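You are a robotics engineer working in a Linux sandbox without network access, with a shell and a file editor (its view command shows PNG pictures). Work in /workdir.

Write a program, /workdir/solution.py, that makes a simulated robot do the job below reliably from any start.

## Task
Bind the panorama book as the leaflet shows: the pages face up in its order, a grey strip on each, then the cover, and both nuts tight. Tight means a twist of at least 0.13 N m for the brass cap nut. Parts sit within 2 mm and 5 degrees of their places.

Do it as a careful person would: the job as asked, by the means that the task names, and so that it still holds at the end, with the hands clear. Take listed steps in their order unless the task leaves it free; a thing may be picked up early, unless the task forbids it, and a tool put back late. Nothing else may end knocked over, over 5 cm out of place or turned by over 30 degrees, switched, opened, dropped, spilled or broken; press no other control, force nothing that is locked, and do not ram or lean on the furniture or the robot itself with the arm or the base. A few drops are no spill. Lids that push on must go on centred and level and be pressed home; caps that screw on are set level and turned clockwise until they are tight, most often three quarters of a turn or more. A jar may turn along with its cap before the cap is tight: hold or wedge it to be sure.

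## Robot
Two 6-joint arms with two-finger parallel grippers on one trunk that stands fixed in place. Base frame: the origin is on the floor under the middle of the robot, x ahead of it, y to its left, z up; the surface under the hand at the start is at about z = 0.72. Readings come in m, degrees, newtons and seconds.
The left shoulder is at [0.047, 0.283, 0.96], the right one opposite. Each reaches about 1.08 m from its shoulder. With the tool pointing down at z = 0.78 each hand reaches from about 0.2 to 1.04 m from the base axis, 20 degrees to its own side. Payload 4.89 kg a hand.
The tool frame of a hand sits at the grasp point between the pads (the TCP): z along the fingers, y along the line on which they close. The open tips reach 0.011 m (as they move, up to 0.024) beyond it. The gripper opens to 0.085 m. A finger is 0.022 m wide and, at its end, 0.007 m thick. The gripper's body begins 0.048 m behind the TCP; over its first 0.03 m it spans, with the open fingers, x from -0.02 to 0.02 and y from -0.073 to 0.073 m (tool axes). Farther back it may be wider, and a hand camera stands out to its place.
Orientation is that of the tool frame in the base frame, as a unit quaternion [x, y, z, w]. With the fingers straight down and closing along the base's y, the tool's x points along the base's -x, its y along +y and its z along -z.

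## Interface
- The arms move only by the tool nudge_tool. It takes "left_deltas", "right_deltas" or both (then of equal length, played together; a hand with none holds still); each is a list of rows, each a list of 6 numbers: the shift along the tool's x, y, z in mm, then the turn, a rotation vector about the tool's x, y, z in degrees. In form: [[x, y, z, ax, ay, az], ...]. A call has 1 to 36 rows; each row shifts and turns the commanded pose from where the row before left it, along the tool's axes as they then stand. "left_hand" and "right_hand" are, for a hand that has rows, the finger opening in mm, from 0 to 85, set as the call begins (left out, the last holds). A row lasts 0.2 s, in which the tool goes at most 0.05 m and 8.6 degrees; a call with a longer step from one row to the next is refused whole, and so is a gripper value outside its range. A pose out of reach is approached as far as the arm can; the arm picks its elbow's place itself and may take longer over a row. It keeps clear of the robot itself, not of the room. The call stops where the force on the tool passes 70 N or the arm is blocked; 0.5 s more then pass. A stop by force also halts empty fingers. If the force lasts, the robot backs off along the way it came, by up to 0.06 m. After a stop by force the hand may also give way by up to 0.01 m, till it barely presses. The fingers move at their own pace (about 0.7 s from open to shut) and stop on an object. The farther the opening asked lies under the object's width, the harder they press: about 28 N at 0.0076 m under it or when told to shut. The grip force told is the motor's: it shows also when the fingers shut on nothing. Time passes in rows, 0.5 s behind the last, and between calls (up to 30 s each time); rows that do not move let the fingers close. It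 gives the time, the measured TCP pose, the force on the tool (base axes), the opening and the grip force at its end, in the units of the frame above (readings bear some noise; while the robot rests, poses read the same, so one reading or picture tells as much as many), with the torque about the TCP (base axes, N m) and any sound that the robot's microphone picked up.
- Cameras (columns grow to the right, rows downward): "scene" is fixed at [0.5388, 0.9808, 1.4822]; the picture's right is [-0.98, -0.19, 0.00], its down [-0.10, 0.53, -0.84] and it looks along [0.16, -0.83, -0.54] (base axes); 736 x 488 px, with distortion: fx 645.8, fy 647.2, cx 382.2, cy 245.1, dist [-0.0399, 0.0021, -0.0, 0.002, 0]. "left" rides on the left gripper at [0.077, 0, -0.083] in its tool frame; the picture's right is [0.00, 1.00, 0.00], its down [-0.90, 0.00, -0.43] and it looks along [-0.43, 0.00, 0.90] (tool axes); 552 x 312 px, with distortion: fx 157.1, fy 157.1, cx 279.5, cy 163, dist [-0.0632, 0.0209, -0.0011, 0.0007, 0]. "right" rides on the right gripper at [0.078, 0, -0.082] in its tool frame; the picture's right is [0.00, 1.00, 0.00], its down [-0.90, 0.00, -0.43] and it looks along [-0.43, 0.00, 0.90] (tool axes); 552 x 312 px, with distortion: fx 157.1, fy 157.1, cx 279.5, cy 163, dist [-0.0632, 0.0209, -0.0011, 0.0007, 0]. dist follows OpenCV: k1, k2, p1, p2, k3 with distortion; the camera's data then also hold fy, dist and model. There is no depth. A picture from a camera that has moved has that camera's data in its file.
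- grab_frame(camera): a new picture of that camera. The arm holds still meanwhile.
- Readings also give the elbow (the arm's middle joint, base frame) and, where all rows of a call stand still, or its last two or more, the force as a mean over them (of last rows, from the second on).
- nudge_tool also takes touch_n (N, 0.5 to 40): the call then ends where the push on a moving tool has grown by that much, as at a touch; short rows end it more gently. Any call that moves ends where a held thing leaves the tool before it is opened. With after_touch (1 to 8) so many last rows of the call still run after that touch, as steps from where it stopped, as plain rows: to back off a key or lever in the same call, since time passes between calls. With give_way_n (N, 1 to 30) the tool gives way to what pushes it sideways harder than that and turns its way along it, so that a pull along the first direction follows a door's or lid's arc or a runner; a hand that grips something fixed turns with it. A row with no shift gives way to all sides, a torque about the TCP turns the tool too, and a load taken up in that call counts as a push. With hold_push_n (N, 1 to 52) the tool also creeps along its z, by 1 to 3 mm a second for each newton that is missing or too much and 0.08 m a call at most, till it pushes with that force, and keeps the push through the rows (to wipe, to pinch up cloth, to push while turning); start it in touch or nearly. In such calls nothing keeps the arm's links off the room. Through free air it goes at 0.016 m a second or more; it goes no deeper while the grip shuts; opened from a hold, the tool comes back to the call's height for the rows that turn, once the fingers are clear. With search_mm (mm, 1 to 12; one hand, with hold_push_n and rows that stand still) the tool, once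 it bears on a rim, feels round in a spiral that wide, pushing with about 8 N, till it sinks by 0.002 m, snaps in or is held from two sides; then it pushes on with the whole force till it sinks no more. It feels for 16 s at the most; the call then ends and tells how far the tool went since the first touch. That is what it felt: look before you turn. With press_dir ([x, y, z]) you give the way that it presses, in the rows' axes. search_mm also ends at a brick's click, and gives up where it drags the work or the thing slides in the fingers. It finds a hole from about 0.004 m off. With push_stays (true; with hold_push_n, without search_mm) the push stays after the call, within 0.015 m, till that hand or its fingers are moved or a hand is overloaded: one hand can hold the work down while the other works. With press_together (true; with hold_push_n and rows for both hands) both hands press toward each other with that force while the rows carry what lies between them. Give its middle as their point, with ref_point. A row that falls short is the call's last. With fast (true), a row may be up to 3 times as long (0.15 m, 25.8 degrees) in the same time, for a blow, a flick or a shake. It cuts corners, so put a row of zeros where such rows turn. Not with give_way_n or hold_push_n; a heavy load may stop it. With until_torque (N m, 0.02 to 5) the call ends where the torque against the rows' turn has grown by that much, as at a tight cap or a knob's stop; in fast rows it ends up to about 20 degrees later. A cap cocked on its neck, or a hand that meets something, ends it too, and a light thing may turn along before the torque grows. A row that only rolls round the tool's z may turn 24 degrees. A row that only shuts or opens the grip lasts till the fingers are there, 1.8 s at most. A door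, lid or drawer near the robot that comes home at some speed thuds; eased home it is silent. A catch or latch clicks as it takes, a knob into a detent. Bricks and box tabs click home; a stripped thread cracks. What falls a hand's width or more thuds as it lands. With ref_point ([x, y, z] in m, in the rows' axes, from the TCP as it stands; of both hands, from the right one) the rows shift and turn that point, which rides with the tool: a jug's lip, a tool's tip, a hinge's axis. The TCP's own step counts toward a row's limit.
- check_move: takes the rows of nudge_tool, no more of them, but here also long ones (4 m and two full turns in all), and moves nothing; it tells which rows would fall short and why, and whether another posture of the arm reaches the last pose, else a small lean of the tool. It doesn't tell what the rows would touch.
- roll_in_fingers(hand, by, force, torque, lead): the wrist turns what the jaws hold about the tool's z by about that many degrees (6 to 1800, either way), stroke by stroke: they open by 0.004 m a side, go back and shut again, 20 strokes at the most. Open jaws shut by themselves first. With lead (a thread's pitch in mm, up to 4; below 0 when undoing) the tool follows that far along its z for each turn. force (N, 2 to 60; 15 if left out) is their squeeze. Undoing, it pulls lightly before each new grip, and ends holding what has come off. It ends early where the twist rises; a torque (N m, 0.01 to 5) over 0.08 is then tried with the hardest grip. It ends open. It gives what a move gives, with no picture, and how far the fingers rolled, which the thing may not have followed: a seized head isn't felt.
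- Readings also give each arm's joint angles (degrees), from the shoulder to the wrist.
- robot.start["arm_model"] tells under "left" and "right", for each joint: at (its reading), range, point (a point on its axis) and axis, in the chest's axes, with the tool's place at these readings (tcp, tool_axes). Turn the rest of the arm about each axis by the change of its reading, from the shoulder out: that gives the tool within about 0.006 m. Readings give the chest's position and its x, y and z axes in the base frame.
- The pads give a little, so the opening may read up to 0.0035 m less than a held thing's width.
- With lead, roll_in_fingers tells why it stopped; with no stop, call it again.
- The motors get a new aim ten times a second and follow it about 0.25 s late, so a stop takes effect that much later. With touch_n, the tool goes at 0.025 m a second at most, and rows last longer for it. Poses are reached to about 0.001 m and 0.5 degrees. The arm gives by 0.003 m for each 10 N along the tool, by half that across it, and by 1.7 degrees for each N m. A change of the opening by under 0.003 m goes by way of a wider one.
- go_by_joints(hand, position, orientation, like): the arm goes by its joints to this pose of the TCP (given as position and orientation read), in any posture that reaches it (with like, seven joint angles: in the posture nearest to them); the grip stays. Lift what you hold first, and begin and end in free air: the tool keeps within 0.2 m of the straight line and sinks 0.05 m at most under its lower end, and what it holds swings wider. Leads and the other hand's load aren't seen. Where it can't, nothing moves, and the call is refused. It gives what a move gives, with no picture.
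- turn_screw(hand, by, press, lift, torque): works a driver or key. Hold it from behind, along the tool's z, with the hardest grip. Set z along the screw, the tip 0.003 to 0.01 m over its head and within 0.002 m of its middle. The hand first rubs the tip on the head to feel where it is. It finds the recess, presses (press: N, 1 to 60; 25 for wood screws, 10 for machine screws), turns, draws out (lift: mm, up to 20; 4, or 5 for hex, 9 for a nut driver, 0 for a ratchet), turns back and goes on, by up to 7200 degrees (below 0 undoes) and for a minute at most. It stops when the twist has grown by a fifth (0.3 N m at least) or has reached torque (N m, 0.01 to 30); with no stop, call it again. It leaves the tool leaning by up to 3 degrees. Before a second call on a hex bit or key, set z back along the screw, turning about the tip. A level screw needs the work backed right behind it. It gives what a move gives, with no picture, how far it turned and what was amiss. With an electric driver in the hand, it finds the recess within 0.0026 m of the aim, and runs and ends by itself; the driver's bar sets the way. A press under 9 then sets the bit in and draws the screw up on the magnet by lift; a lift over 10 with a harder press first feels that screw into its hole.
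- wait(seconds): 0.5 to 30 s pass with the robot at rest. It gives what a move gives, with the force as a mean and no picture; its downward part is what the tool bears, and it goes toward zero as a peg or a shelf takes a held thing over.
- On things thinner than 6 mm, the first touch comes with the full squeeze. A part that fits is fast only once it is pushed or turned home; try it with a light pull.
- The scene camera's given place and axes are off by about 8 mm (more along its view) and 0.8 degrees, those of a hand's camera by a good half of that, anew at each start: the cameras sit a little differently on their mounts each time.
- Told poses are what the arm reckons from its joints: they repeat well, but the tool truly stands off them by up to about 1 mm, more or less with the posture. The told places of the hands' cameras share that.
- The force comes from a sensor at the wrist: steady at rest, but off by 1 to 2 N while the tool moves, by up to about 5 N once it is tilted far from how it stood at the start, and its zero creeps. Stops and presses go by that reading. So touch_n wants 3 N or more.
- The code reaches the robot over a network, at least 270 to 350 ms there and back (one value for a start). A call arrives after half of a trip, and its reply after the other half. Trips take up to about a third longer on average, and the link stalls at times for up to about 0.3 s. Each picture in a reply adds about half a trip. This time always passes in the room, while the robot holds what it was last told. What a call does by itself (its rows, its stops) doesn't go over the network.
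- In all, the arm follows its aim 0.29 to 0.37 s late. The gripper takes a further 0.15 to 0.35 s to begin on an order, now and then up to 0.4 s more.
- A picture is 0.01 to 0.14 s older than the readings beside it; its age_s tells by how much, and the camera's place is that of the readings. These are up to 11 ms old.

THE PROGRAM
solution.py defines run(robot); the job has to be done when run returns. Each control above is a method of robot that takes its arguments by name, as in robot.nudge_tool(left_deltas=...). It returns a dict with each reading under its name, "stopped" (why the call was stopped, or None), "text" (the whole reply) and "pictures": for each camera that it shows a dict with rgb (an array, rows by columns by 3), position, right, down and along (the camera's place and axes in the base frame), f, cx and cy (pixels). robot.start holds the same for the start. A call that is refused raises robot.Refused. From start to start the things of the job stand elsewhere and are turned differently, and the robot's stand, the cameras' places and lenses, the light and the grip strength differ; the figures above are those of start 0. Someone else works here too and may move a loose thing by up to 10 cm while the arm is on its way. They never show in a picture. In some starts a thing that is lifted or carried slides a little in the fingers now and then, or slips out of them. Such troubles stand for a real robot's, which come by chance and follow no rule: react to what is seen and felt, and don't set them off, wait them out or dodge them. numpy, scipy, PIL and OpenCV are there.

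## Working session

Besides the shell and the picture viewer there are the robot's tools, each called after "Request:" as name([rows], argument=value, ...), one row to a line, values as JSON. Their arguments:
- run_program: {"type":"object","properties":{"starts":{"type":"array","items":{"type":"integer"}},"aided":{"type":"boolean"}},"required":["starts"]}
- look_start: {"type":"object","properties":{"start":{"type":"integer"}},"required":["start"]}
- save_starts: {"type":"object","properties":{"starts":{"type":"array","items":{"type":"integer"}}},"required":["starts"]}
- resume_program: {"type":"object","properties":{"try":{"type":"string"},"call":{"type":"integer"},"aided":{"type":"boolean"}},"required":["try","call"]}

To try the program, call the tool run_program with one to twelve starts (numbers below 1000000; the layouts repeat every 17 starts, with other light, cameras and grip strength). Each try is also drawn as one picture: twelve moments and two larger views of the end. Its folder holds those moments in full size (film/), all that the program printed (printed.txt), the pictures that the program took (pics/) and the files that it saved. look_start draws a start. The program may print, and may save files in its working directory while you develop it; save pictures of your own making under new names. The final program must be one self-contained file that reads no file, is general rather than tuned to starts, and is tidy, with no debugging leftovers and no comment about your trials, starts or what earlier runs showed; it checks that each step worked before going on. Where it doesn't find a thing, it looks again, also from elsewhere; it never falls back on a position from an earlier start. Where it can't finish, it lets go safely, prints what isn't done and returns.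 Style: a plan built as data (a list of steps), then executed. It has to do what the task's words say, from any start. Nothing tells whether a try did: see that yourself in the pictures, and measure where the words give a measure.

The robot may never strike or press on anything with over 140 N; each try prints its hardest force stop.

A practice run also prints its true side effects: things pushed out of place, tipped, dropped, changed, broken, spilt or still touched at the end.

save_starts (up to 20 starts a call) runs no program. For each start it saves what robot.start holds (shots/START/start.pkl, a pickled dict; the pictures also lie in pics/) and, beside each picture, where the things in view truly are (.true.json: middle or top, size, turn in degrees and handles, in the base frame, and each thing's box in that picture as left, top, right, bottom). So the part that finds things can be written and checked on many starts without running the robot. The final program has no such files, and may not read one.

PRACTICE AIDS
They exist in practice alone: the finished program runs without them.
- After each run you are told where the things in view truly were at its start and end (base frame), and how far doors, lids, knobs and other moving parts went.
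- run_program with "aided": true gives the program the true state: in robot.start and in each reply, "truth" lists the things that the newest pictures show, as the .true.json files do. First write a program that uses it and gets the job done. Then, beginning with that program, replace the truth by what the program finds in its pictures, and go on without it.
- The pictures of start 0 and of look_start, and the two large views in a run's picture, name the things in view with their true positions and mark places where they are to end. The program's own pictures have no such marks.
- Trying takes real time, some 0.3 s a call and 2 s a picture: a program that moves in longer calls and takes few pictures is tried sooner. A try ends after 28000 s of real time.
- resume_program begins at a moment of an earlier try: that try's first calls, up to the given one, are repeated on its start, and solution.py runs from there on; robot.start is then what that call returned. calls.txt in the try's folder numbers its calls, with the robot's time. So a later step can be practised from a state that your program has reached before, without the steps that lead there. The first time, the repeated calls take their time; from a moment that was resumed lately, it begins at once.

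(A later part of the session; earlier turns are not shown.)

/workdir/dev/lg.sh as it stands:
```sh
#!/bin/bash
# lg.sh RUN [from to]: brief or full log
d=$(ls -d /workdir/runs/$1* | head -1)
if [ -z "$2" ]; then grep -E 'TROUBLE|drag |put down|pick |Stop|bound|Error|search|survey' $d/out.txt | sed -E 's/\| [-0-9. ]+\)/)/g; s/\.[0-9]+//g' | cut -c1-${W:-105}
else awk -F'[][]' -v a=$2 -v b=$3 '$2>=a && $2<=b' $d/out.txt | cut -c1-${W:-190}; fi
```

View /workdir/v/a.png

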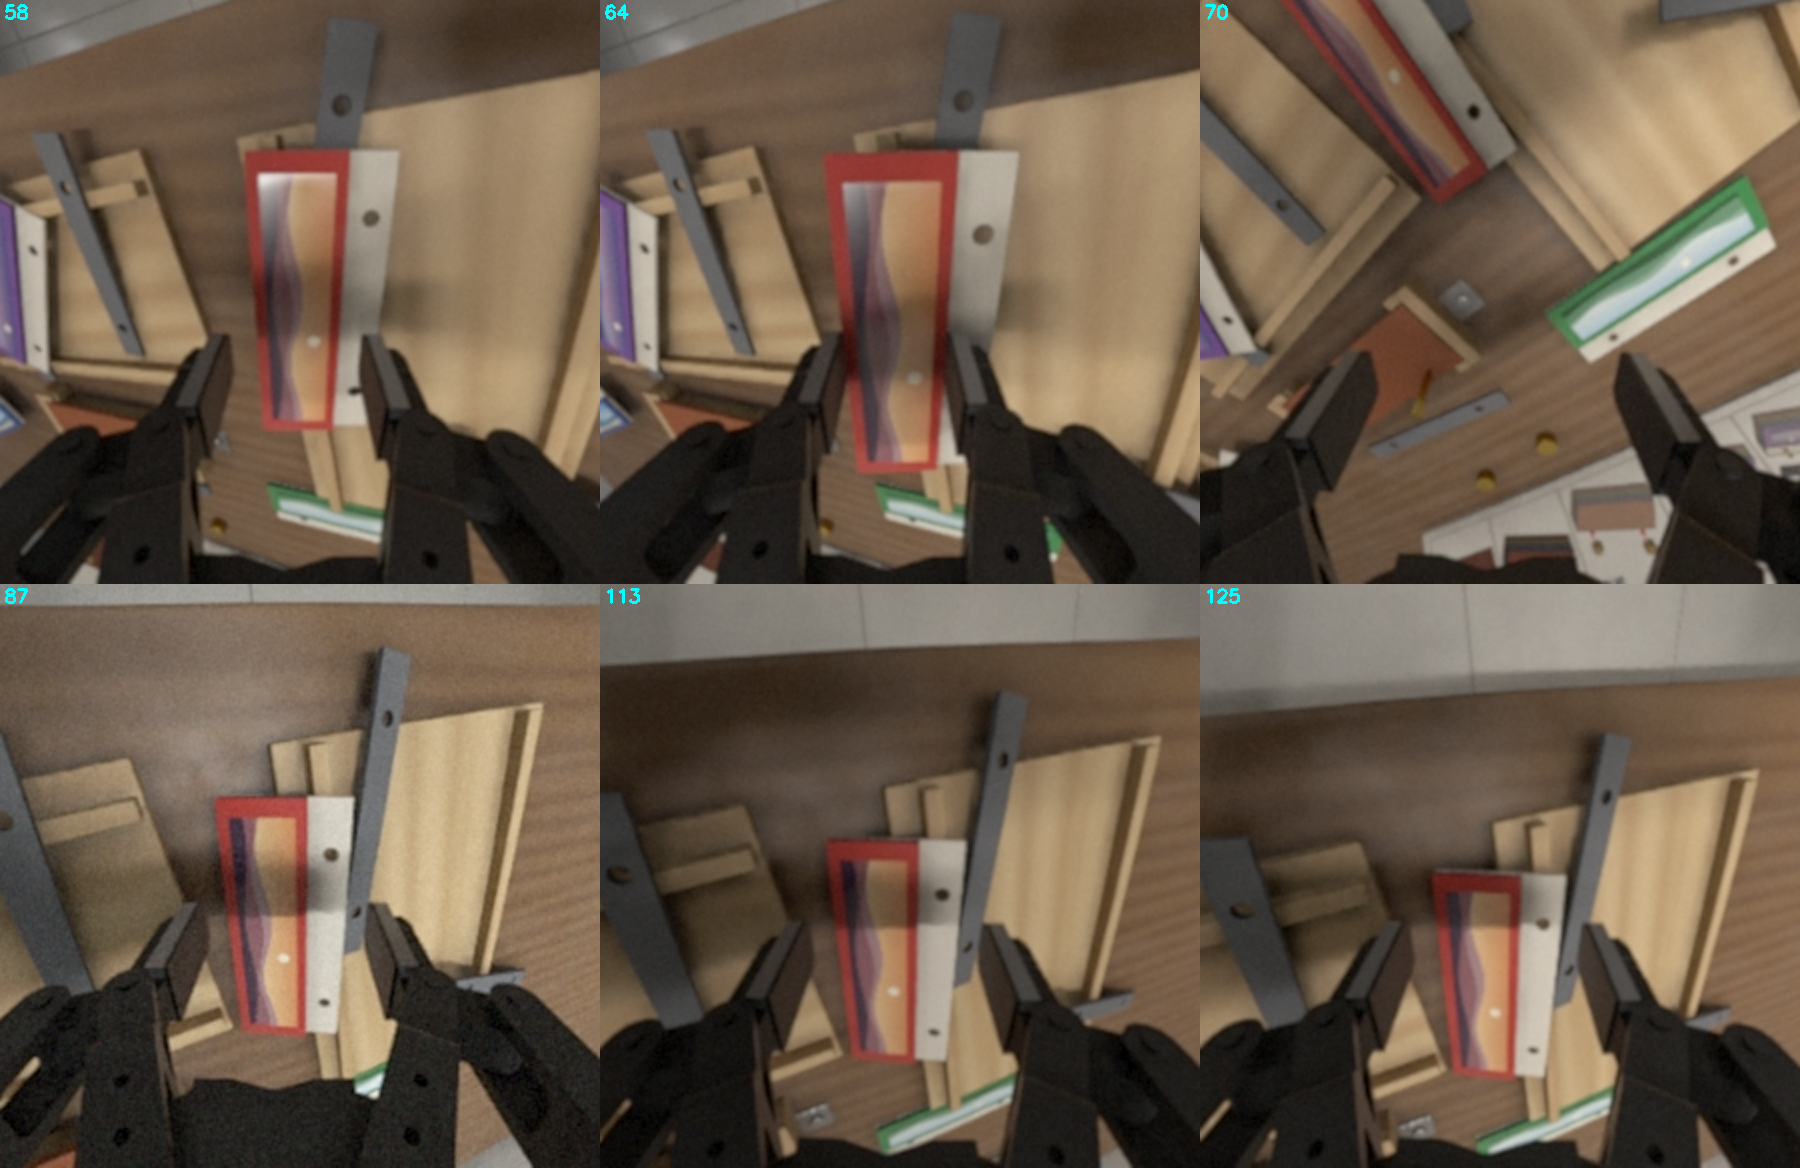

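```bash
cd /workdir; dev/lg.sh 019_start34 | tail -n +5; W=150 dev/lg.sh 019_start34 236 330 | grep -v -e moves -e home -e held -e 'last look'
```

```text
[113] pick yellow right (767 -318 737 ) 0 cost 0 w 56/66 False (-0 -0 18 )
[142] pick strip right (732 -115 737 ) 0 cost 0 w 16/26 True (-0 0 24 )
[169] pick green left (911 134 730 ) 0 cost 0 w 56/66 False (-2 1 16 )
[174] TROUBLE the fingers came down on something
[179] pick green left (911 134 730 ) 0 cost 1 w 56/66 False (-14 1 17 )
[206] pick strip left (589 81 720 ) 0 cost 0 w 16/26 True (25 -0 24 )
[235] TROUBLE the strip part does not lie flat on the posts
[241] pick strip right (858 -51 756 ) 0 cost 0 w 16/26 True (-15 -1 24 )
[249] TROUBLE the fingers missed the strip part
[254] pick strip right (859 -51 756 ) 0 cost 0 w 16/26 True (-28 -0 25 )
[286] pick blue right (901 -305 730 ) 0 cost 0 w 56/66 True (-0 1 19 )
[319] pick strip right (664 55 726 ) 0 cost 0 w 16/26 True (-0 -0 24 )
[352] pick purple left (725 273 729 ) 0 cost 2 w 56/62 True (-12 1 21 )
[380] TROUBLE the purple part does not lie flat on the posts
[381] pick purple left (839 -51 764 ) 0 cost 0 w 56/66 True (-0 0 18 )
[409] pick strip right (826 -77 754 ) 0 cost 4 w 16/22 False (60 -0 22 )
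[441] TROUBLE the strip part does not lie flat on the posts
[441] pick strip right (858 -50 774 ) 0 cost 2 w 16/26 False (53 -0 23 )
[498] put down strip (677 -103 737 ) roll -2 raised 0
[521] TROUBLE the holes did not take the posts
[534] pick strip right (935 -168 728 ) 0 cost 0 w 16/26 True (0 0 22 )
[563] TROUBLE the strip part does not lie flat on the posts
[569] pick strip right (918 -173 720 ) 0 cost 0 w 16/26 True (-0 -0 24 )
[574] TROUBLE the fingers came down on something
[579] pick strip right (918 -173 720 ) 0 cost 0 w 16/26 True (-15 -0 24 )
[584] TROUBLE the fingers came down on something
[589] pick strip right (918 -173 720 ) 0 cost 0 w 16/26 True (15 -0 24 )
[594] TROUBLE the fingers came down on something
[599] pick strip right (918 -173 720 ) 0 cost 0 w 16/26 True (-30 0 24 )
[604] TROUBLE the fingers came down on something
[609] pick strip right (918 -173 720 ) 0 cost 0 w 16/26 True (30 -0 24 )
[614] TROUBLE the fingers came down on something
[616] Stopped: the fingers came down on something. Not done: thread strip; thread cover; screw 0; screw 1
[236]   seat [ 1.5 90.4  3.7] 0.85
[236]   seat [1.2 0.4 3.7] 0.85
[241] inspect r strip [859. -52. 757.] -> [([858.8, -51.2, 757.9], 3, 0.76)]
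[241] pick strip right (858.9 -51.2 756.1 | -3.5 -0.6 90.1) 0.76 cost 0.7 w 16/26 True (-15.0 -1.1 24.8 | 2.7 -0.0 -0.0)
[245]   feel True (-0.3 -0.9 0.1 | 0.3 -0.2 -0.1) growth 0.5
[248]   grip 10.4 0.0 (-0.5 -0.8 -2.5 | 0.4 -0.3 -0.1) [ 0.4 -0.3  2.4]
[249] TROUBLE the fingers missed the strip part
[254] inspect r strip [859. -51. 758.] -> [([859.2, -51.1, 757.8], 3, 0.76)]
[254] pick strip right (859.2 -51.2 756.0 | -2.8 0.4 90.2) 0.76 cost 0.8 w 16/26 True (-28.3 -0.5 25.2 | 1.1 -8.0 -0.1)
[258]   feel True (-0.5 -0.3 0.1 | 0.2 0.1 0.3) growth 0.5
[261]   grip 15.9 22.5 (-0.3 0.0 -0.7 | 0.7 -0.1 0.1) [ 0.8 -0.9  0.1]
[275]   down False [[-0.3, 0.3, -7.7], [-0.2, 0.3, -8.2]] [-0.1 -0.9  0. ]
[276]   seated False 26.0 (1.1 -0.3 -26.1 | 0.4 0.6 -0.1) [ 0.7 -1.1  1.2]
[282]   seat [ 1.1 90.2  3. ] 0.76
[282]   seat [1.1 0.2 3. ] 0.76
[282] == step thread blue
[286] inspect r blue [ 902. -306.  733.] -> [([902.1, -305.9, 733.5], 19, 0.97)]
[286] pick blue right (901.2 -305.7 730.9 | 16.0 13.3 74.1) 0.97 cost 0.6 w 56/66 True (-0.0 1.5 19.1 | -5.0 -0.0 0.0)
[290]   feel True (-0.6 -1.3 2.7 | 0.3 -0.2 0.3) growth 2.4
[293]   grip 56.0 20.0 (-1.0 -0.9 0.2 | 0.2 -0.1 0.3) [ 0.5 -1.8  0.5]
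[303]   down False [[0.5, -0.2, -7.7], [0.5, -0.2, -7.6]] [ 0.5 -0.8  1. ]
[304]   seated False 20.9 (0.3 0.9 -20.6 | 0.5 -0.1 -0.0) [ 0.7 -1.2  0. ]
[310]   seat [0.2 0.3 3.9] 0.92
[315]   seat [0.2 0.2 3.5] 0.96
[315] == step thread strip
[319] inspect r strip [665.  56. 730.] -> [([664.9, 55.6, 728.4], 13, 0.88)]
[319] pick strip right (664.9 55.2 726.7 | -2.1 18.3 160.5) 0.88 cost 0.1 w 16/26 True (-0.0 -0.0 24.5 | 0.0 -0.0 0.0)
[323]   feel True (0.4 -0.4 1.7 | -0.0 0.1 0.1) growth 0.5
[326]   grip 15.9 22.2 (0.4 -0.3 0.6 | -0.3 0.5 0.2) [1.1 0.  0.4]
```

```bash
cd /workdir; ls; wc -l src/*.py dev/*.py; cat src/10_base.py
```

```text
dev
pics
runs
shots
solution.py
src
start0
v
   120 src/10_base.py
   250 src/20_camera.py
   265 src/30_shapes.py
   237 src/35_scene.py
   138 src/40_arm.py
   147 src/45_grasps.py
   632 src/50_job.py
    27 dev/collect.py
    49 dev/ds.py
    14 dev/e1.py
    20 dev/e2.py
    43 dev/e3.py
    16 dev/e4.py
    28 dev/exp_base.py
    20 dev/map.py
    15 dev/mk.py
    49 dev/rec.py
    38 dev/rl.py
    13 dev/sheet.py
     6 dev/t1.py
    33 dev/t10.py
    21 dev/t11.py
    23 dev/t12.py
     9 dev/t13.py
     8 dev/t14.py
    17 dev/t15.py
    17 dev/t16.py
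    46 dev/t17.py
    22 dev/t18.py
    15 dev/t19.py
    36 dev/t2.py
    15 dev/t20.py
     9 dev/t21.py
    19 dev/t22.py
    21 dev/t3.py
    20 dev/t4.py
    15 dev/t5.py
    50 dev/t6.py
     5 dev/t7.py
    15 dev/t8.py
    15 dev/t9.py
    74 dev/v0.py
  2632 total
"""Binds the panorama book: five pages with a strip on each, the cover, two cap nuts.

The hand cameras are calibrated on the spot, the loose parts are found by colour and measured by
fitting their edges, and each step of PLAN is then picked, threaded on the posts and checked.
Lengths are in mm and poses are 4 x 4 matrices in the base frame unless said otherwise.
"""
import copy
import itertools
from dataclasses import dataclass, replace
from functools import cached_property

import cv2
import numpy as np
from scipy.optimize import least_squares
from scipy.spatial.transform import Rotation

PAGE_ORDER = ("red", "yellow", "green", "blue", "purple")
PLAN = [{"do": "survey"},
        *({"do": "thread", "part": part} for page in PAGE_ORDER for part in (page, "strip")),
        {"do": "thread", "part": "cover"},
        {"do": "screw", "post": 0},
        {"do": "screw", "post": 1},
        {"do": "tighten", "post": 0},
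        {"do": "withdraw"}]

TABLE = 720.0
UP = np.array([0.0, 0.0, 1.0])


class Trouble(Exception):
    """A step did not work out as it should."""


# ---------------------------------------------------------------------------------- geometry

def pose(position=(0, 0, 0), axes=None):
    matrix = np.eye(4)
    matrix[:3, 3] = position
    if axes is not None:
        matrix[:3, :3] = axes
    return matrix


def turn(axis, degrees):
    return pose(axes=Rotation.from_euler(axis, degrees, degrees=True).as_matrix())


def twist(vector):
    """The pose for a shift and a rotation vector (radians)."""
    return pose(vector[:3], Rotation.from_rotvec(vector[3:6]).as_matrix())


def untwist(matrix):
    return np.r_[matrix[:3, 3], Rotation.from_matrix(matrix[:3, :3]).as_rotvec()]


def inverse(matrix):
    return pose(-matrix[:3, :3].T @ matrix[:3, 3], matrix[:3, :3].T)


def apply(matrix, points):
    return np.asarray(points, float) @ matrix[:3, :3].T + matrix[:3, 3]


def shifted(matrix, shift):
    return pose(shift) @ matrix


def levelled(matrix, height):
    return pose(np.r_[matrix[:2, 3], height]) @ turn("z", heading(matrix))


def distance(first, second):
    return np.linalg.norm((first - second)[:3, 3])


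def unit(vectors):
    return vectors / np.maximum(np.linalg.norm(vectors, axis=-1, keepdims=True), 1e-12)


def wrap(degrees):
    return (degrees + 180.0) % 360.0 - 180.0


def heading(matrix):
    return np.degrees(np.arctan2(matrix[1, 0], matrix[0, 0]))


def slope(matrix):
    """Angle between the pose's z axis and the vertical, whichever way up."""
    return np.degrees(np.arccos(min(1.0, abs(matrix[2, 2]))))


def lattice(*axes):
    return np.stack(np.meshgrid(*axes, indexing="ij"), -1).reshape(-1, len(axes)).astype(float)


def corners(box):
    return lattice(box[0:2], box[2:4], box[4:6])


FINGERS_DOWN = turn("y", 180)


def tool_pose(position, yaw, lean=(0.0, 0.0)):
    """Fingers down, turned by yaw, then leant by a level rotation vector (radians)."""
    return twist(np.r_[position, lean, 0.0]) @ turn("z", yaw) @ FINGERS_DOWN


def yaw_and_lean(tool):
    axis = np.cross(-UP, tool[:3, 2])
    lean = unit(axis) * np.arccos(np.clip(-tool[2, 2], -1, 1))
    return heading(twist(np.r_[0, 0, 0, -lean]) @ tool @ FINGERS_DOWN), lean[:2]


def tip_reach(opening):
    """How far the finger tips stand beyond the TCP; they swing forward as they close."""
    return float(np.interp(opening, (0, 16, 26, 40, 48, 56, 63, 70, 78, 85),
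                           (24.0, 24.3, 23.8, 22.5, 21.3, 19.8, 18.2, 16.3, 13.6, 10.8)))
```

```bash
cd /workdir; cat src/50_job.py
```

```text
# ----------------------------------------------------------------------- moving about, looking

PARK = {"left": tool_pose((500, 600, 1020), 0), "right": tool_pose((500, -600, 1020), 0)}
# Where each camera looks down from to survey the table: x, y, yaw and outward lean.
SURVEY = {"right": ((600, -430, 0, 0), (740, -430, 0, 0), (840, -430, 0, 15), (830, -170, 0, 18),
                    (730, -170, 0, 0), (600, -170, 0, 0), (720, -290, 90, 0), (760, -160, -90, 0)),
          "left": ((600, 280, 0, 0), (740, 280, 0, 0), (840, 280, 0, 15), (810, 50, 0, 22),
                   (720, 50, 0, 0), (600, 50, 0, 0), (720, 40, 90, 0), (760, 220, -90, 0))}
# Each new survey is made from elsewhere: its shift in x and y, and its height.
SURVEY_SHIFTS = ((0, 0, 975), (-20, 60, 960), (10, -50, 990))
WIDE = 85.0


def fmt(matrix):  # DEV
    return "(%.1f %.1f %.1f | %.1f %.1f %.1f)" % (*matrix[:3, 3], *np.degrees(untwist(matrix)[3:]))  # DEV


class Lookout:
    """Moves the two hands over the table and keeps the scene up to date."""

    def __init__(self, robot):
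        self.robot = robot
        self.arms = [Arm(robot, side) for side in ("right", "left")]
        self.scene, self.books, self.surveys = None, {}, 0

    def relief(self, without=None):
        things = self.scene.things + self.scene.stack + list(self.scene.fixed.values()) if self.scene else []
        return Relief([thing for thing in things if thing is not without])

    def travel(self, arm, target, opening=None):
        """Takes the hand to the target, no higher over the things than it has to go."""
        for other in self.arms:
            if other is not arm:
                self.park(other)
        points = np.vstack([gripper_points(width) for width in (arm.opening, opening or arm.opening)]
                           + ([apply(arm.load.hold, arm.load.shape.sole)] if arm.load else []))
        relief = self.relief()
        for back, rise in itertools.product((0, 40, 120), range(0, 160, 10)):
            height = min(arm.aim[2, 3], target[2, 3]) + rise
            first, second = (arm.drawn_in(shifted(end, (-back, 0, max(height - end[2, 3], 0)))) for end in (arm.aim, target))
            room = relief.room([first] + arm.between(first, second, 6.0, 3.0), points, 4)
            if room.min() > 12 or (len(room) < 6 and room.min() > max(2, min(room[0], room[-1]) - 1)):
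                break
        arm.move(first, second, target, opening=opening, step=30.0 if arm.load else 44.0)

    def park(self, arm):
        if distance(arm.aim, PARK[arm.side]) > 20:
            arm.move(arm.drawn_in(shifted(arm.aim, (-20, 0, max(0, 900 - arm.aim[2, 3]))), 10), PARK[arm.side])

    def viewpoints(self, arm, centre, yaw):
        """Two poses from which the hand's camera sees a place well."""
        relief = self.relief()
        for back, lean, turned in itertools.product((0, 50, 120, 250), np.radians(range(0, 46, 5)), (0, 180)):
            outward = arm.outward(centre)
            frame = twist(np.r_[centre - back * outward, lean * np.cross(outward, UP)]) @ turn("z", yaw + turned)
            tools = [frame @ pose((52, y, 78)) @ FINGERS_DOWN for y in (-55, 55)]
            rooms = relief.room(tools, gripper_points(WIDE), 4)
            tools = [shifted(tool, UP * max(0, 14 - room)) for tool, room in zip(tools, rooms)]
            if rooms.min() > -60 and all(arm.reaches(tool, 6) for tool in tools):
                return sorted(tools, key=lambda tool: distance(tool, arm.aim))
        raise Trouble("there is no place to look from")

    def look_from(self, arm, tools):
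        views = []
        for tool in tools:
            self.travel(arm, tool, WIDE)
            views.append(arm.look())
        return views

    def inspect(self, arm, thing, yaw=None):
        yaw = yaw_and_lean(arm.aim)[0] if yaw is None else yaw
        views = self.look_from(arm, self.viewpoints(arm, thing.centre, yaw))
        self.scene.review(thing, views)
        print("inspect", arm.side[0], thing.kind, thing.centre.round(), "->", [(t.centre.round(1).tolist(), round(slope(t.pose)), round(t.score, 2)) for t in self.scene.things if t.closeups is views])  # DEV
        return views

    def sweep(self, arm):
        tools = []
        for x, y, yaw, lean in SURVEY[arm.side]:
            place = np.array([x, y, 0.0]) + SURVEY_SHIFTS[self.surveys % len(SURVEY_SHIFTS)]
            tool = tool_pose((0, 0, 0), yaw, np.radians(lean) * np.cross(arm.outward(place), UP)[:2])
            tools.append(arm.drawn_in(shifted(tool, place - (tool @ arm.camera.told)[:3, 3]), 8))
        return self.look_from(arm, tools)

    def survey(self):
        """Looks over the whole table; the first time, it also calibrates the cameras and finds the book."""
        sweeps = [self.sweep(arm) for arm in self.arms]
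        views = sum(sweeps, [])
        self.surveys += 1
        if not self.scene:
            for arm, own in zip(self.arms, sweeps):
                arm.camera.calibrate(own)
            scene = Scene(views)
            if "book" not in scene.fixed:
                raise Trouble("the book is not to be seen")
            self.scene = scene
        self.scene.update(views)
        print("survey", [(t.kind[:3], *t.centre[:2].round().astype(int).tolist(), round(t.score, 1)) for t in self.scene.things])  # DEV
        if not self.books:
            self.measure_book()

    def measure_book(self):
        """Measures the book with each arm that can work on it, from where it will do that."""
        for arm in self.arms[::-1]:
            book = self.scene.fixed["book"]
            tools = [book.pose @ turn("z", flip) @ pose((0, y, POST + 26)) @ FINGERS_DOWN for flip in (0, 180) for y in (-35, 35)]
            tools = [arm.drawn_in(tool, 6) for tool in tools]
            if max(np.linalg.norm((tool - book.pose)[:2, 3]) for tool in tools) < 80:
                views = self.look_from(arm, tools)
                if self.scene.stack:
                    book = Thing("book", self.posts_in(views, book.pose), book.score)
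                else:
                    book = measure(book, views, 0.5)
                self.scene.fixed["book"], self.books[arm.side] = book, book.pose
                print("book", arm.side, fmt(book.pose), "%.2f" % book.score, fmt(inverse(book.pose) @ self.posts_in(views, book.pose)))  # DEV
        if not self.books:
            raise Trouble("the book is out of reach")

    def posts_in(self, views, book):
        """The book's pose, going by what is left to be seen of its posts."""
        shape = copy.copy(SHAPES["book"])
        shape.set_edges(posts(self.scene.level))
        return fit_edges(shape, book, views, shape.play * SLIDING)


# ---------------------------------------------------------------------------- handling the parts

SQUEEZE = 5.5
# How far a held part may lie from where it is thought to be: if all went well, and if it slid.
HELD_PLAY = np.r_[2.0, 0.3, 0.7, np.radians((1.0, 0.5, 0.3))]
SLID_PLAY = np.r_[5.0, 0.4, 3.0, np.radians((3.0, 6.0, 0.4))]
# What detours cost, on the scale of the grasps.
RELAY, DRAG, ASIDE, RETRY = 6.0, 11.0, 14.0, 4.0


@dataclass
class Load:
    """A held part: its pose in the tool frame as last seen, and as it was when it last moved there."""
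    kind: str
    width: float
    hold: np.ndarray
    anchor: np.ndarray

    @property
    def shape(self):
        return SHAPES[self.kind]


@dataclass
class Move:
    """The next thing to do to a loose part: to take it by a grasp, or to drag it by a shift."""
    cost: float
    arm: Arm
    thing: Thing
    tool: np.ndarray
    grasp: Grasp = None
    shift: np.ndarray = None


class Handler(Lookout):
    """Gets parts into a hand, by way of moving them or others first if it has to."""

    def __init__(self, robot):
        super().__init__(robot)
        self.failures = []

    def fetch(self, kind, takers, usable):
        """Ends with a part of this kind in one of the takers' hands, held in a usable way."""
        surveyed = False
        for _ in range(14):
            move = self.next_move(kind, usable)
            if not surveyed and (not move or (move.cost > DRAG and len(self.scene.of_kind(kind)) < self.missing(kind))):
                self.survey()
                surveyed = True
            elif not move:
                break
            elif not move.thing.seen_by(move.arm.camera):
                self.inspect(move.arm, move.thing, yaw_and_lean(move.tool)[0])
            elif not move.grasp:
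                self.drag(move)
            else:
                self.pick(move.arm, move.grasp)
                if move.thing.kind == kind and usable(move.arm, move.arm.load, self.relief()):
                    return move.arm
                self.put_down(move.arm, takers if move.thing.kind == kind else self.arms)
        raise Trouble(f"found no {kind} part that can be taken")

    def missing(self, kind):
        return {"strip": len(PAGE_ORDER), "nut": 2}.get(kind, 1) - sum(thing.kind == kind for thing in self.scene.stack)

    def next_move(self, kind, usable):
        """The cheapest move toward taking such a part; what lies on the book goes first."""
        top = Thing("cover", shifted(self.scene.fixed["book"].pose, UP * (self.scene.level - COVER)))
        things = self.scene.lying_on(top) or self.scene.of_kind(kind)
        moves = [move for thing in things for move in self.moves(thing, usable if thing.kind == kind else None)]
        print("  moves", [(m.thing.kind[:3], int(m.thing.centre[1]), m.arm.side[0], "g" if m.grasp else "d", round(m.cost, 1)) for m in sorted(moves, key=lambda m: m.cost)[:4]])  # DEV
        return min(moves, key=lambda move: move.cost, default=None)

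    def moves(self, thing, usable, depth=0):
        """What can be done to take a thing, or to clear the way to it."""
        others = self.scene.lying_on(thing) if depth < 2 else []
        moves = [] if others else self.own_moves(thing, usable)
        if not others and not depth and all(move.cost > ASIDE for move in moves):
            zone = thing.shape.sole * (1, 1, 0)
            others = [other for other in self.scene.of_kind(*RISE)
                      if other is not thing and Relief([other]).room(thing.pose, zone, 12) < -1]
        return moves + [replace(move, cost=move.cost + ASIDE) for other in others for move in self.moves(other, None, depth + 1)]

    def own_moves(self, thing, usable):
        def retries(tool):
            return RETRY * sum(distance(tool, failed) < 12 for failed in self.failures)

        relief, whole = self.relief(thing), self.relief()
        options = grasps(thing, relief) + pinches(thing, relief)
        options = sorted(((grasp.cost + retries(grasp.tool), grasp) for grasp in options), key=lambda pair: pair[0])
        moves = []
        for arm in self.arms:
            bias = (8 * max(0.0, 0.65 - thing.score) - 0.002 * arm.posture(tool_pose(thing.centre, 0))[0]
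                    - 1.0 * thing.seen_by(arm.camera)
                    - 1.0 * any(lies_on(thing, other) for other in self.scene.of_kind(*RISE) if other is not thing))
            best = None
            for cost, grasp in options:
                if best and cost + bias >= best.cost:
                    break
                if arm.reaches(grasp.tool, 6):
                    direct = not usable or usable(arm, Load(thing.kind, grasp.width, grasp.hold, grasp.hold), whole)
                    if direct or not best:
                        best = Move(cost + bias + RELAY * (not direct), arm, thing, grasp.tool, grasp)
            if not best or best.cost > DRAG:
                moves += [replace(move, cost=move.cost + bias + retries(move.tool)) for move in self.drags(arm, thing, relief)]
            moves += [best] if best else []
        return moves

    def drags(self, arm, thing, relief):
        """The shortest way, if there is one, to slide a part to where the fingers get round it."""
        shape = thing.shape
        flat = levelled(thing.pose, apply(thing.pose, shape.corners)[:, 2].min())
        if thing.kind == "nut" or abs(thing.pose[2, 0]) > 0.25:
            return []
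        for length, angle in itertools.product((20, 35, 50, 70, 95, 120, 145), sorted(range(-180, 180, 15), key=lambda a: abs(abs(a) - 90))):
            shift = length * (flat @ turn("z", angle))[:3, 0]
            end = shifted(flat, shift)
            way = [shifted(flat, shift * share) for share in np.linspace(5 / length, 1, length // 5)]
            if (relief.room(way, shape.sole, 0).min() > -2.5 and relief.room(end, finger_zone(thing.kind), 2) > -2.5
                    and self.scene.inside_table(apply(end, shape.sole)[None]).mean() > 15
                    and any(other.posture(tool_pose(end[:3, 3] + UP * 25, 0))[0] > 10 for other in self.arms)):
                for lean, x, y, flip in itertools.product(np.radians(range(0, 41, 8)), (0, -15, 15, -30, 30), (0, -3, 3, -5, 5), (0, 180)):
                    point = apply(thing.pose, (x, y, shape.top))
                    tool = (tool_pose(point + UP * 11 * np.sin(lean), heading(flat) + flip, lean * np.cross(arm.outward(point), UP)[:2])
                            @ pose((0, 0, -tip_reach(0))))
                    tools = [shifted(tool, shift * share) for share in np.linspace(0, 1, 8)]
                    if arm.reaches(tools[0], 6) and arm.reaches(tools[-1], 6) and relief.room(tools, gripper_points(0), 2).min() > 0.5:
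                        return [Move(DRAG + length / 50 + lean, arm, thing, tool, shift=shift)]
        return []

    def drag(self, move):
        """Sets the shut fingers on a part and slides it along."""
        arm, thing = move.arm, move.thing
        print("drag", thing.kind, arm.side, fmt(thing.pose), move.shift.round(), fmt(inverse(thing.pose) @ move.tool @ FINGERS_DOWN))  # DEV
        self.failures.append(move.tool)
        self.travel(arm, arm.drawn_in(shifted(move.tool, UP * 25)), 0)
        self.home_in(arm, shifted(move.tool, UP * 12), 1.0)
        touched = arm.feel(shifted(arm.aim, -UP * 20), slow=14)
        print("  touch", touched, fmt(inverse(move.tool) @ arm.measured()))  # DEV
        if touched:
            down = arm.aim[:3, :3].T @ -UP
            arm.follow(arm.path(arm.aim, arm.aim, shifted(arm.aim, move.shift), step=2.5), hold_push_n=6, press_dir=down.tolist())
            arm.aim = arm.measured()
            print("  dragged", fmt(inverse(move.tool) @ arm.measured()), arm.force.round(1), arm.reading["stopped"])  # DEV
            thing.pose = shifted(thing.pose, move.shift)
        arm.lift(25)
        self.forget_closeups()
        self.inspect(arm, thing)

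    def forget_closeups(self):
        for thing in self.scene.things:
            thing.closeups = ()

    def home_in(self, arm, target, tolerance=0.45):
        """Brings the tool, or the holes of the part that it holds, right over their places."""
        for slack in (0.0, 0.0, 0.1, 0.2, 0.35, 0.5, np.inf):
            view = arm.look()
            hold, points = np.eye(4), [(0, 0, tip_reach(arm.opening))]
< truncated lines 286-341 >
...m.holds:
            raise Trouble(f"the {load.kind} part is not in the fingers")
        start = view.tool @ load.anchor
        play = load.shape.play > 0
        place = fit_edges(load.shape, start, [view], HELD_PLAY * play, (2.5, 2))
        slid = settle(Thing(load.kind, start), [view], SLID_PLAY * play).pose
        slid = fit_edges(load.shape, slid, [view], SLID_PLAY * play)
        met = [edges_met(load.shape, p, view) for p in (place, slid)]  # DEV
        print("    held", fmt(inverse(start) @ place), fmt(inverse(start) @ slid), "met %.0f %.0f" % tuple(met), "%.2f" % rate(Thing(load.kind, place), [view])[1])  # DEV
        if load.kind == "nut":
            place = slid
        elif edges_met(load.shape, slid, view) > edges_met(load.shape, place, view) + 3:
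            place, load.anchor = slid, inverse(view.tool) @ slid
        load.hold = inverse(view.tool) @ place

    def free_places(self, kind):
        """Level poses in which a part can lie by itself, each with a cost."""
        yaws = range(0, 360, 30)
        places = [(3.0, pose((x, y, TABLE)) @ turn("z", yaw)) for x, y, yaw in lattice(range(620, 921, 15), range(-390, 391, 15), yaws)]
        for rest, flip in itertools.product(self.scene.of_kind(*RESTS), (0, 180)):
            places += [(2.0, rest.pose @ pose((x, y, BOARD)) @ turn("z", flip + 90)) for x, y in lattice(range(-30, 31, 10), range(-40, 41, 20))]
            if kind != "nut":
                places += [(0.0, rest.pose @ pose((0, y, RAIL)) @ turn("z", flip)) for y in range(-75, 76, 10)]
        poses = np.array([place for _, place in places])
        points = np.vstack([SHAPES[kind].sole, finger_zone(kind)])
        free = (self.relief().room(poses, points, 5) > -0.5) & (np.abs(poses[:, 1, 3]) < 400)
        return [places[k] for k in np.flatnonzero(free)
                if self.scene.inside_table(apply(poses[k], SHAPES[kind].corners)[None]).min() > 8]

    def put_down(self, arm, takers):
        """Lays the held part where it is easy to take again for one of these arms."""
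        load, relief = arm.load, self.relief()
        roll = np.degrees(np.arctan2(load.hold[2, 1], -load.hold[2, 2]))
        tilt = turn("x", np.clip(roll, -25, 25) - roll)
        points = np.vstack([apply(load.hold, load.shape.corners), gripper_points(load.width + 10, load.width)])
        for _, place in sorted(self.free_places(load.kind), key=lambda pair: pair[0] + distance(pair[1], arm.aim) / 100):
            tool = shifted(place @ tilt, UP * -apply(tilt, load.shape.corners)[:, 2].min()) @ inverse(load.hold)
            raised = max(0.0, -relief.room(tool, points, 2))
            if (raised < 6 and arm.reaches(shifted(tool, UP * 20), 6) and arm.reaches(tool, 6)
                    and any(taker.posture(tool_pose(place[:3, 3] + UP * 25, 0))[0] > 25 for taker in takers)):
                break
        else:
            raise Trouble(f"there is no room to lay the {load.kind} part down")
        print("put down", load.kind, fmt(place), "roll %.0f raised %.1f" % (roll, raised))  # DEV
        self.travel(arm, shifted(tool, UP * (raised + 15)))
        if load.width > STRIP:
            self.see_load(arm, arm.look())
        if arm.feel(shifted(arm.aim, -UP * 14.5), slow=10):
            arm.lift(1.5)
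        self.let_go(arm, place)

    def let_go(self, arm, place):
        """Opens the fingers and lifts them off a part that is to come to lie in this pose."""
        thing = Thing(arm.load.kind, place, 0.7)
        self.scene.things.append(thing)
        width, arm.load = arm.load.width, None
        arm.grip(width + 9)
        arm.lift(30)
        return thing

    def recover(self):
        """Frees the hands after a mishap, and looks for a part that has fallen."""
        for arm in self.arms:
            if arm.aim[2, 3] < TABLE + 130:
                arm.follow(arm.path(arm.drawn_in(shifted(arm.aim, UP * 30)), step=6.0))
            if arm.holds:
                self.put_down(arm, self.arms)
            elif arm.load:
                thing = Thing(arm.load.kind, levelled(arm.aim @ arm.load.hold, TABLE))
                thing.pose = shifted(thing.pose, -UP * self.relief().room(thing.pose, thing.shape.sole, 0))
                arm.load = None
                self.scene.things.append(thing)
                self.inspect(arm, thing)


# ----------------------------------------------------------------------------------- binding

HOVER = POST + 3
NUT_WIDTH = 2 * NUT_RADIUS
STROKE = 320.0
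SEATED_TORQUE, HOME_TORQUE, PROOF_TORQUE = 0.08, 0.25, 0.18


def hole_places(kind):
    if kind == "nut":
        return np.zeros((1, 3))
    return lattice((-HOLE_X, HOLE_X), [0 if kind == "strip" else HOLE_Y], [0])


def seats(book, kind, height):
    """The poses in which a flat part fits on the posts, with its underside this far over the back cover."""
    if kind == "strip":
        return [book @ pose((0, HOLE_Y, height)) @ turn("z", flip) for flip in (0, 180)]
    return [book @ pose((0, 0, height))]


class Binder(Handler):
    """The steps of the plan."""

    def __init__(self, robot):
        super().__init__(robot)
        self.nuts = {}

    def way_in(self, arm, load, relief):
        """For a part held like this: its pose over the posts, and how far it can be lowered from there."""
        ways = []
        for seat in seats(self.books[arm.side], load.kind, HOVER) if arm.side in self.books else ():
            tool = seat @ inverse(load.hold)
            if tool[2, 2] < -0.6 and abs(tool[2, 1]) < 0.2 and arm.reaches(tool, 6):
                drop = min(relief.room(tool, gripper_points(load.width + 9, load.width), 2), HOVER - self.scene.level) - 0.7
                if drop > max(8, HOVER - self.scene.level - 12) and arm.reaches(shifted(tool, -UP * drop), 6):
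                    ways.append((-arm.posture(tool)[0], len(ways), seat, drop))
        return min(ways)[2:] if ways else None

    def thread(self, part):
        if any(self.bind(thing) for thing in self.scene.of_kind(part) if thing.score > 0.6):
            return
        arm = self.fetch(part, [arm for arm in self.arms if arm.side in self.books], self.way_in)
        seat = self.lower_on_posts(arm)
        thing = self.let_go(arm, seat)
        for _ in range(2):
            thing.closeups = self.look_from(arm, self.viewpoints(arm, thing.centre, yaw_and_lean(arm.aim)[0] + 90 * bool(thing.closeups)))
            seen = measure(Thing(part, seat), thing.closeups, 0.5)
            thing.pose, thing.score = seen.pose, seen.score
            if thing.score > 0.45 and self.bind(thing):
                return
        self.scene.review(thing, thing.closeups)
        raise Trouble(f"the {part} part does not lie flat on the posts")

    def lower_on_posts(self, arm):
        for _ in range(4):
            way = self.way_in(arm, arm.load, self.relief())
            if not way:
                break
            hover, drop = way
            self.travel(arm, arm.drawn_in(shifted(hover, UP * 6) @ inverse(arm.load.hold)))
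            self.home_in(arm, hover)
            touched = arm.feel(shifted(arm.aim, -UP * 8), slow=9)
            view = arm.look()
            self.see_load(arm, view)
            holes = hole_places(arm.load.kind)
            sunk = apply(view.tool @ arm.load.hold, holes) - apply(hover, holes)
            print("  down", touched, sunk.round(1).tolist(), arm.force.round(1))  # DEV
            if sunk[:, 2].max() < -5.5 and np.abs(sunk[:, :2]).max() < 2.5:
                touched = arm.feel(shifted(arm.aim, -UP * max(1.0, drop + sunk[:, 2].mean())), slow=10)
                print("  seated", touched, "%.1f" % drop, fmt(inverse(hover) @ arm.measured() @ arm.load.hold), arm.force.round(1))  # DEV
                return shifted(hover, UP * (self.scene.level - HOVER))
            arm.lift(6 - sunk[:, 2].min(), step=3.0)
        self.put_down(arm, self.arms)
        self.measure_book()
        raise Trouble("the holes did not take the posts")

    def bind(self, thing):
        """Counts a part as bound if close views show it lying in its place on the posts."""
        holes = hole_places(thing.kind)
        for arm in self.arms:
            if arm.side in self.books and thing.seen_by(arm.camera):
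                for seat in seats(self.books[arm.side], thing.kind, self.scene.level):
                    errors = np.abs(apply(thing.pose, holes) - apply(seat, holes)).max(0)
                    if errors[0] < 20: print("  seat", errors.round(1), "%.2f" % thing.score)  # DEV
                    if errors.max() < 3.5:
                        self.scene.things.remove(thing)
                        self.scene.stack.append(Thing(thing.kind, seat))
                        return True
        return False

    def over_post(self, arm, post, height):
        """The tool upright over a post, with its tips this far over the back cover and the wrist wound back."""
        tool = tool_pose(apply(self.books[arm.side], hole_places("cover")[post] + UP * (height + tip_reach(NUT_WIDTH))), 0)
        return tool @ turn("z", arm.posture(tool)[1] - STROKE / 2)

    def turners(self, post):
        """The arms that have reach and room to turn a nut on a post, the best first."""
        arms, relief = [], self.relief()
        for arm in (arm for arm in self.arms if arm.side in self.books):
            tools = [self.over_post(arm, post, HOVER + 3) @ turn("z", angle) for angle in range(0, 360, 10)]
            if arm.reaches(self.over_post(arm, post, self.scene.level), 4) and relief.room(tools, gripper_points(NUT_WIDTH + 9), 2).min() > 0:
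                arms.append((-arm.posture(tools[0])[0], len(arms), arm))
        if not arms:
            raise Trouble("the post is out of reach")
        return [arm for *_, arm in sorted(arms)]

    def screw(self, post):
        if post not in self.nuts:
            self.start_nut(post)
        for _ in range(8):
            arm = self.take_nut(post, NUT_WIDTH - SQUEEZE)
            if arm.roll(STROKE, 23, hold_push_n=3, until_torque=SEATED_TORQUE):
                break
            print("  stroke", (arm.measured() - self.over_post(arm, post, self.scene.level))[:3, 3].round(1), arm.force.round(1), arm.torque)  # DEV
        self.tighten(post)

    def start_nut(self, post):
        """Sets a nut level on a post and gives it its first turn under a light push."""
        turners = self.turners(post)
        arm = self.fetch("nut", turners, lambda arm, load, relief: arm in turners and slope(load.hold) < 1.5)
        seat = (pose(apply(self.books[arm.side], hole_places("cover")[post] + UP * self.scene.level))
                @ turn("z", heading(self.over_post(arm, post, 0) @ arm.load.hold)))
        hover = shifted(seat, UP * (HOVER - self.scene.level))
        self.travel(arm, arm.drawn_in(shifted(hover, UP * 6) @ inverse(arm.load.hold)))
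        self.home_in(arm, hover)
        if distance(arm.load.hold, arm.load.anchor) > 2.2:
            raise Trouble("the nut has slid in the fingers")
        if not arm.feel(shifted(arm.aim, -UP * 9), slow=10):
            raise Trouble("the nut did not meet the post")
        print("  nut touch", (arm.measured() @ arm.load.hold - hover)[:3, 3].round(1), arm.force.round(1))  # DEV
        if (arm.measured() @ arm.load.hold - hover)[2, 3] > POST - HOVER - 1:
            arm.follow([arm.aim] * 3, hold_push_n=4, search_mm=4)
            arm.aim = arm.measured()
            print("  nut search", (arm.measured() @ arm.load.hold - hover)[:3, 3].round(1), arm.force.round(1), arm.reading["text"][:200])  # DEV
        axis = pose((arm.aim @ arm.load.hold)[:3, 3])
        binds = arm.follow([axis @ turn("z", -angle) @ inverse(axis) @ arm.aim for angle in np.linspace(0, 300, 37)],
                           hold_push_n=4, until_torque=0.1)
        arm.aim = arm.measured()
        print("  nut start", binds, (arm.measured() @ arm.load.hold - hover)[:3, 3].round(1), arm.force.round(1))  # DEV
        if binds:
            arm.roll(arm.posture(arm.aim)[1] - STROKE / 2 - 6, 8)
            raise Trouble("the nut binds on the post")
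        arm.load = None
        self.nuts[post] = Thing("nut", seat)
        self.scene.stack.append(self.nuts[post])

    def take_nut(self, post, opening):
        """Takes a new grip on the nut on a post, with the wrist wound back. Returns the arm."""
        arm = min(self.turners(post), key=lambda arm: distance(arm.aim, self.nuts[post].pose) > 100)
        tool = self.over_post(arm, post, self.scene.level + 5)
        if distance(arm.aim, tool) > 12:
            self.travel(arm, arm.drawn_in(shifted(tool, UP * 22)), NUT_WIDTH + 9)
            self.home_in(arm, shifted(tool, UP * 18), 1.0)
            if arm.feel(shifted(arm.aim, -UP * 18), slow=12):
                raise Trouble("the fingers came down on the nut")
        else:
            arm.grip(NUT_WIDTH + 9)
            arm.roll(arm.posture(arm.aim)[1] - STROKE / 2, 23)
            arm.aim = arm.measured()
            arm.move(tool)
        arm.grip(opening)
        if abs(arm.opening - NUT_WIDTH) > 2:
            nut = self.nuts.pop(post)
            self.scene.stack.remove(nut)
            arm.load = Load("nut", NUT_WIDTH, inverse(tool) @ nut.pose, np.eye(4))
            self.inspect(arm, self.let_go(arm, nut.pose))
            raise Trouble("the nut has come off the post")
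        return arm

    def tighten(self, post):
        """Turns a nut home with the hardest grip, then checks with a new grip that it bears enough twist."""
        for torque in (HOME_TORQUE, PROOF_TORQUE):
            arm = self.take_nut(post, 0)
            stop = arm.roll(60, 2.5, until_torque=torque)
            print("  tighten", torque, "%.0f" % arm.posture(arm.measured())[1], arm.reading[arm.side + "_grip_force"], arm.torque, stop)  # DEV
        arm.grip(NUT_WIDTH + 9)
        arm.lift(25)
        if "torque" not in (stop or ""):
            raise Trouble("the nut does not get tight")

    def withdraw(self):
        for arm in self.arms:
            self.park(arm)


ATTEMPTS = 8


def attempt(job, step):
    """Tries a step till it works. Returns the last trouble if it never does."""
    action, last = getattr(job, step["do"]), None
    for _ in range(ATTEMPTS):
        try:
            if last:
                job.recover()
            return action(**{name: value for name, value in step.items() if name != "do"})
        except (Trouble, job.robot.Refused) as trouble:
            print("TROUBLE", trouble)  # DEV
            last = trouble
    return last


def execute(job, steps):
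    for index, step in enumerate(steps):
        checkpoint(job, step)  # DEV
        trouble = attempt(job, step)
        if trouble:
            attempt(job, {"do": "recover"})
            attempt(job, {"do": "withdraw"})
            print(f"Stopped: {trouble}. Not done:", "; ".join(" ".join(map(str, left.values())) for left in steps[index:]))
            return
    print("The book is bound.")


def run(robot):
    execute(Binder(robot), PLAN)
```

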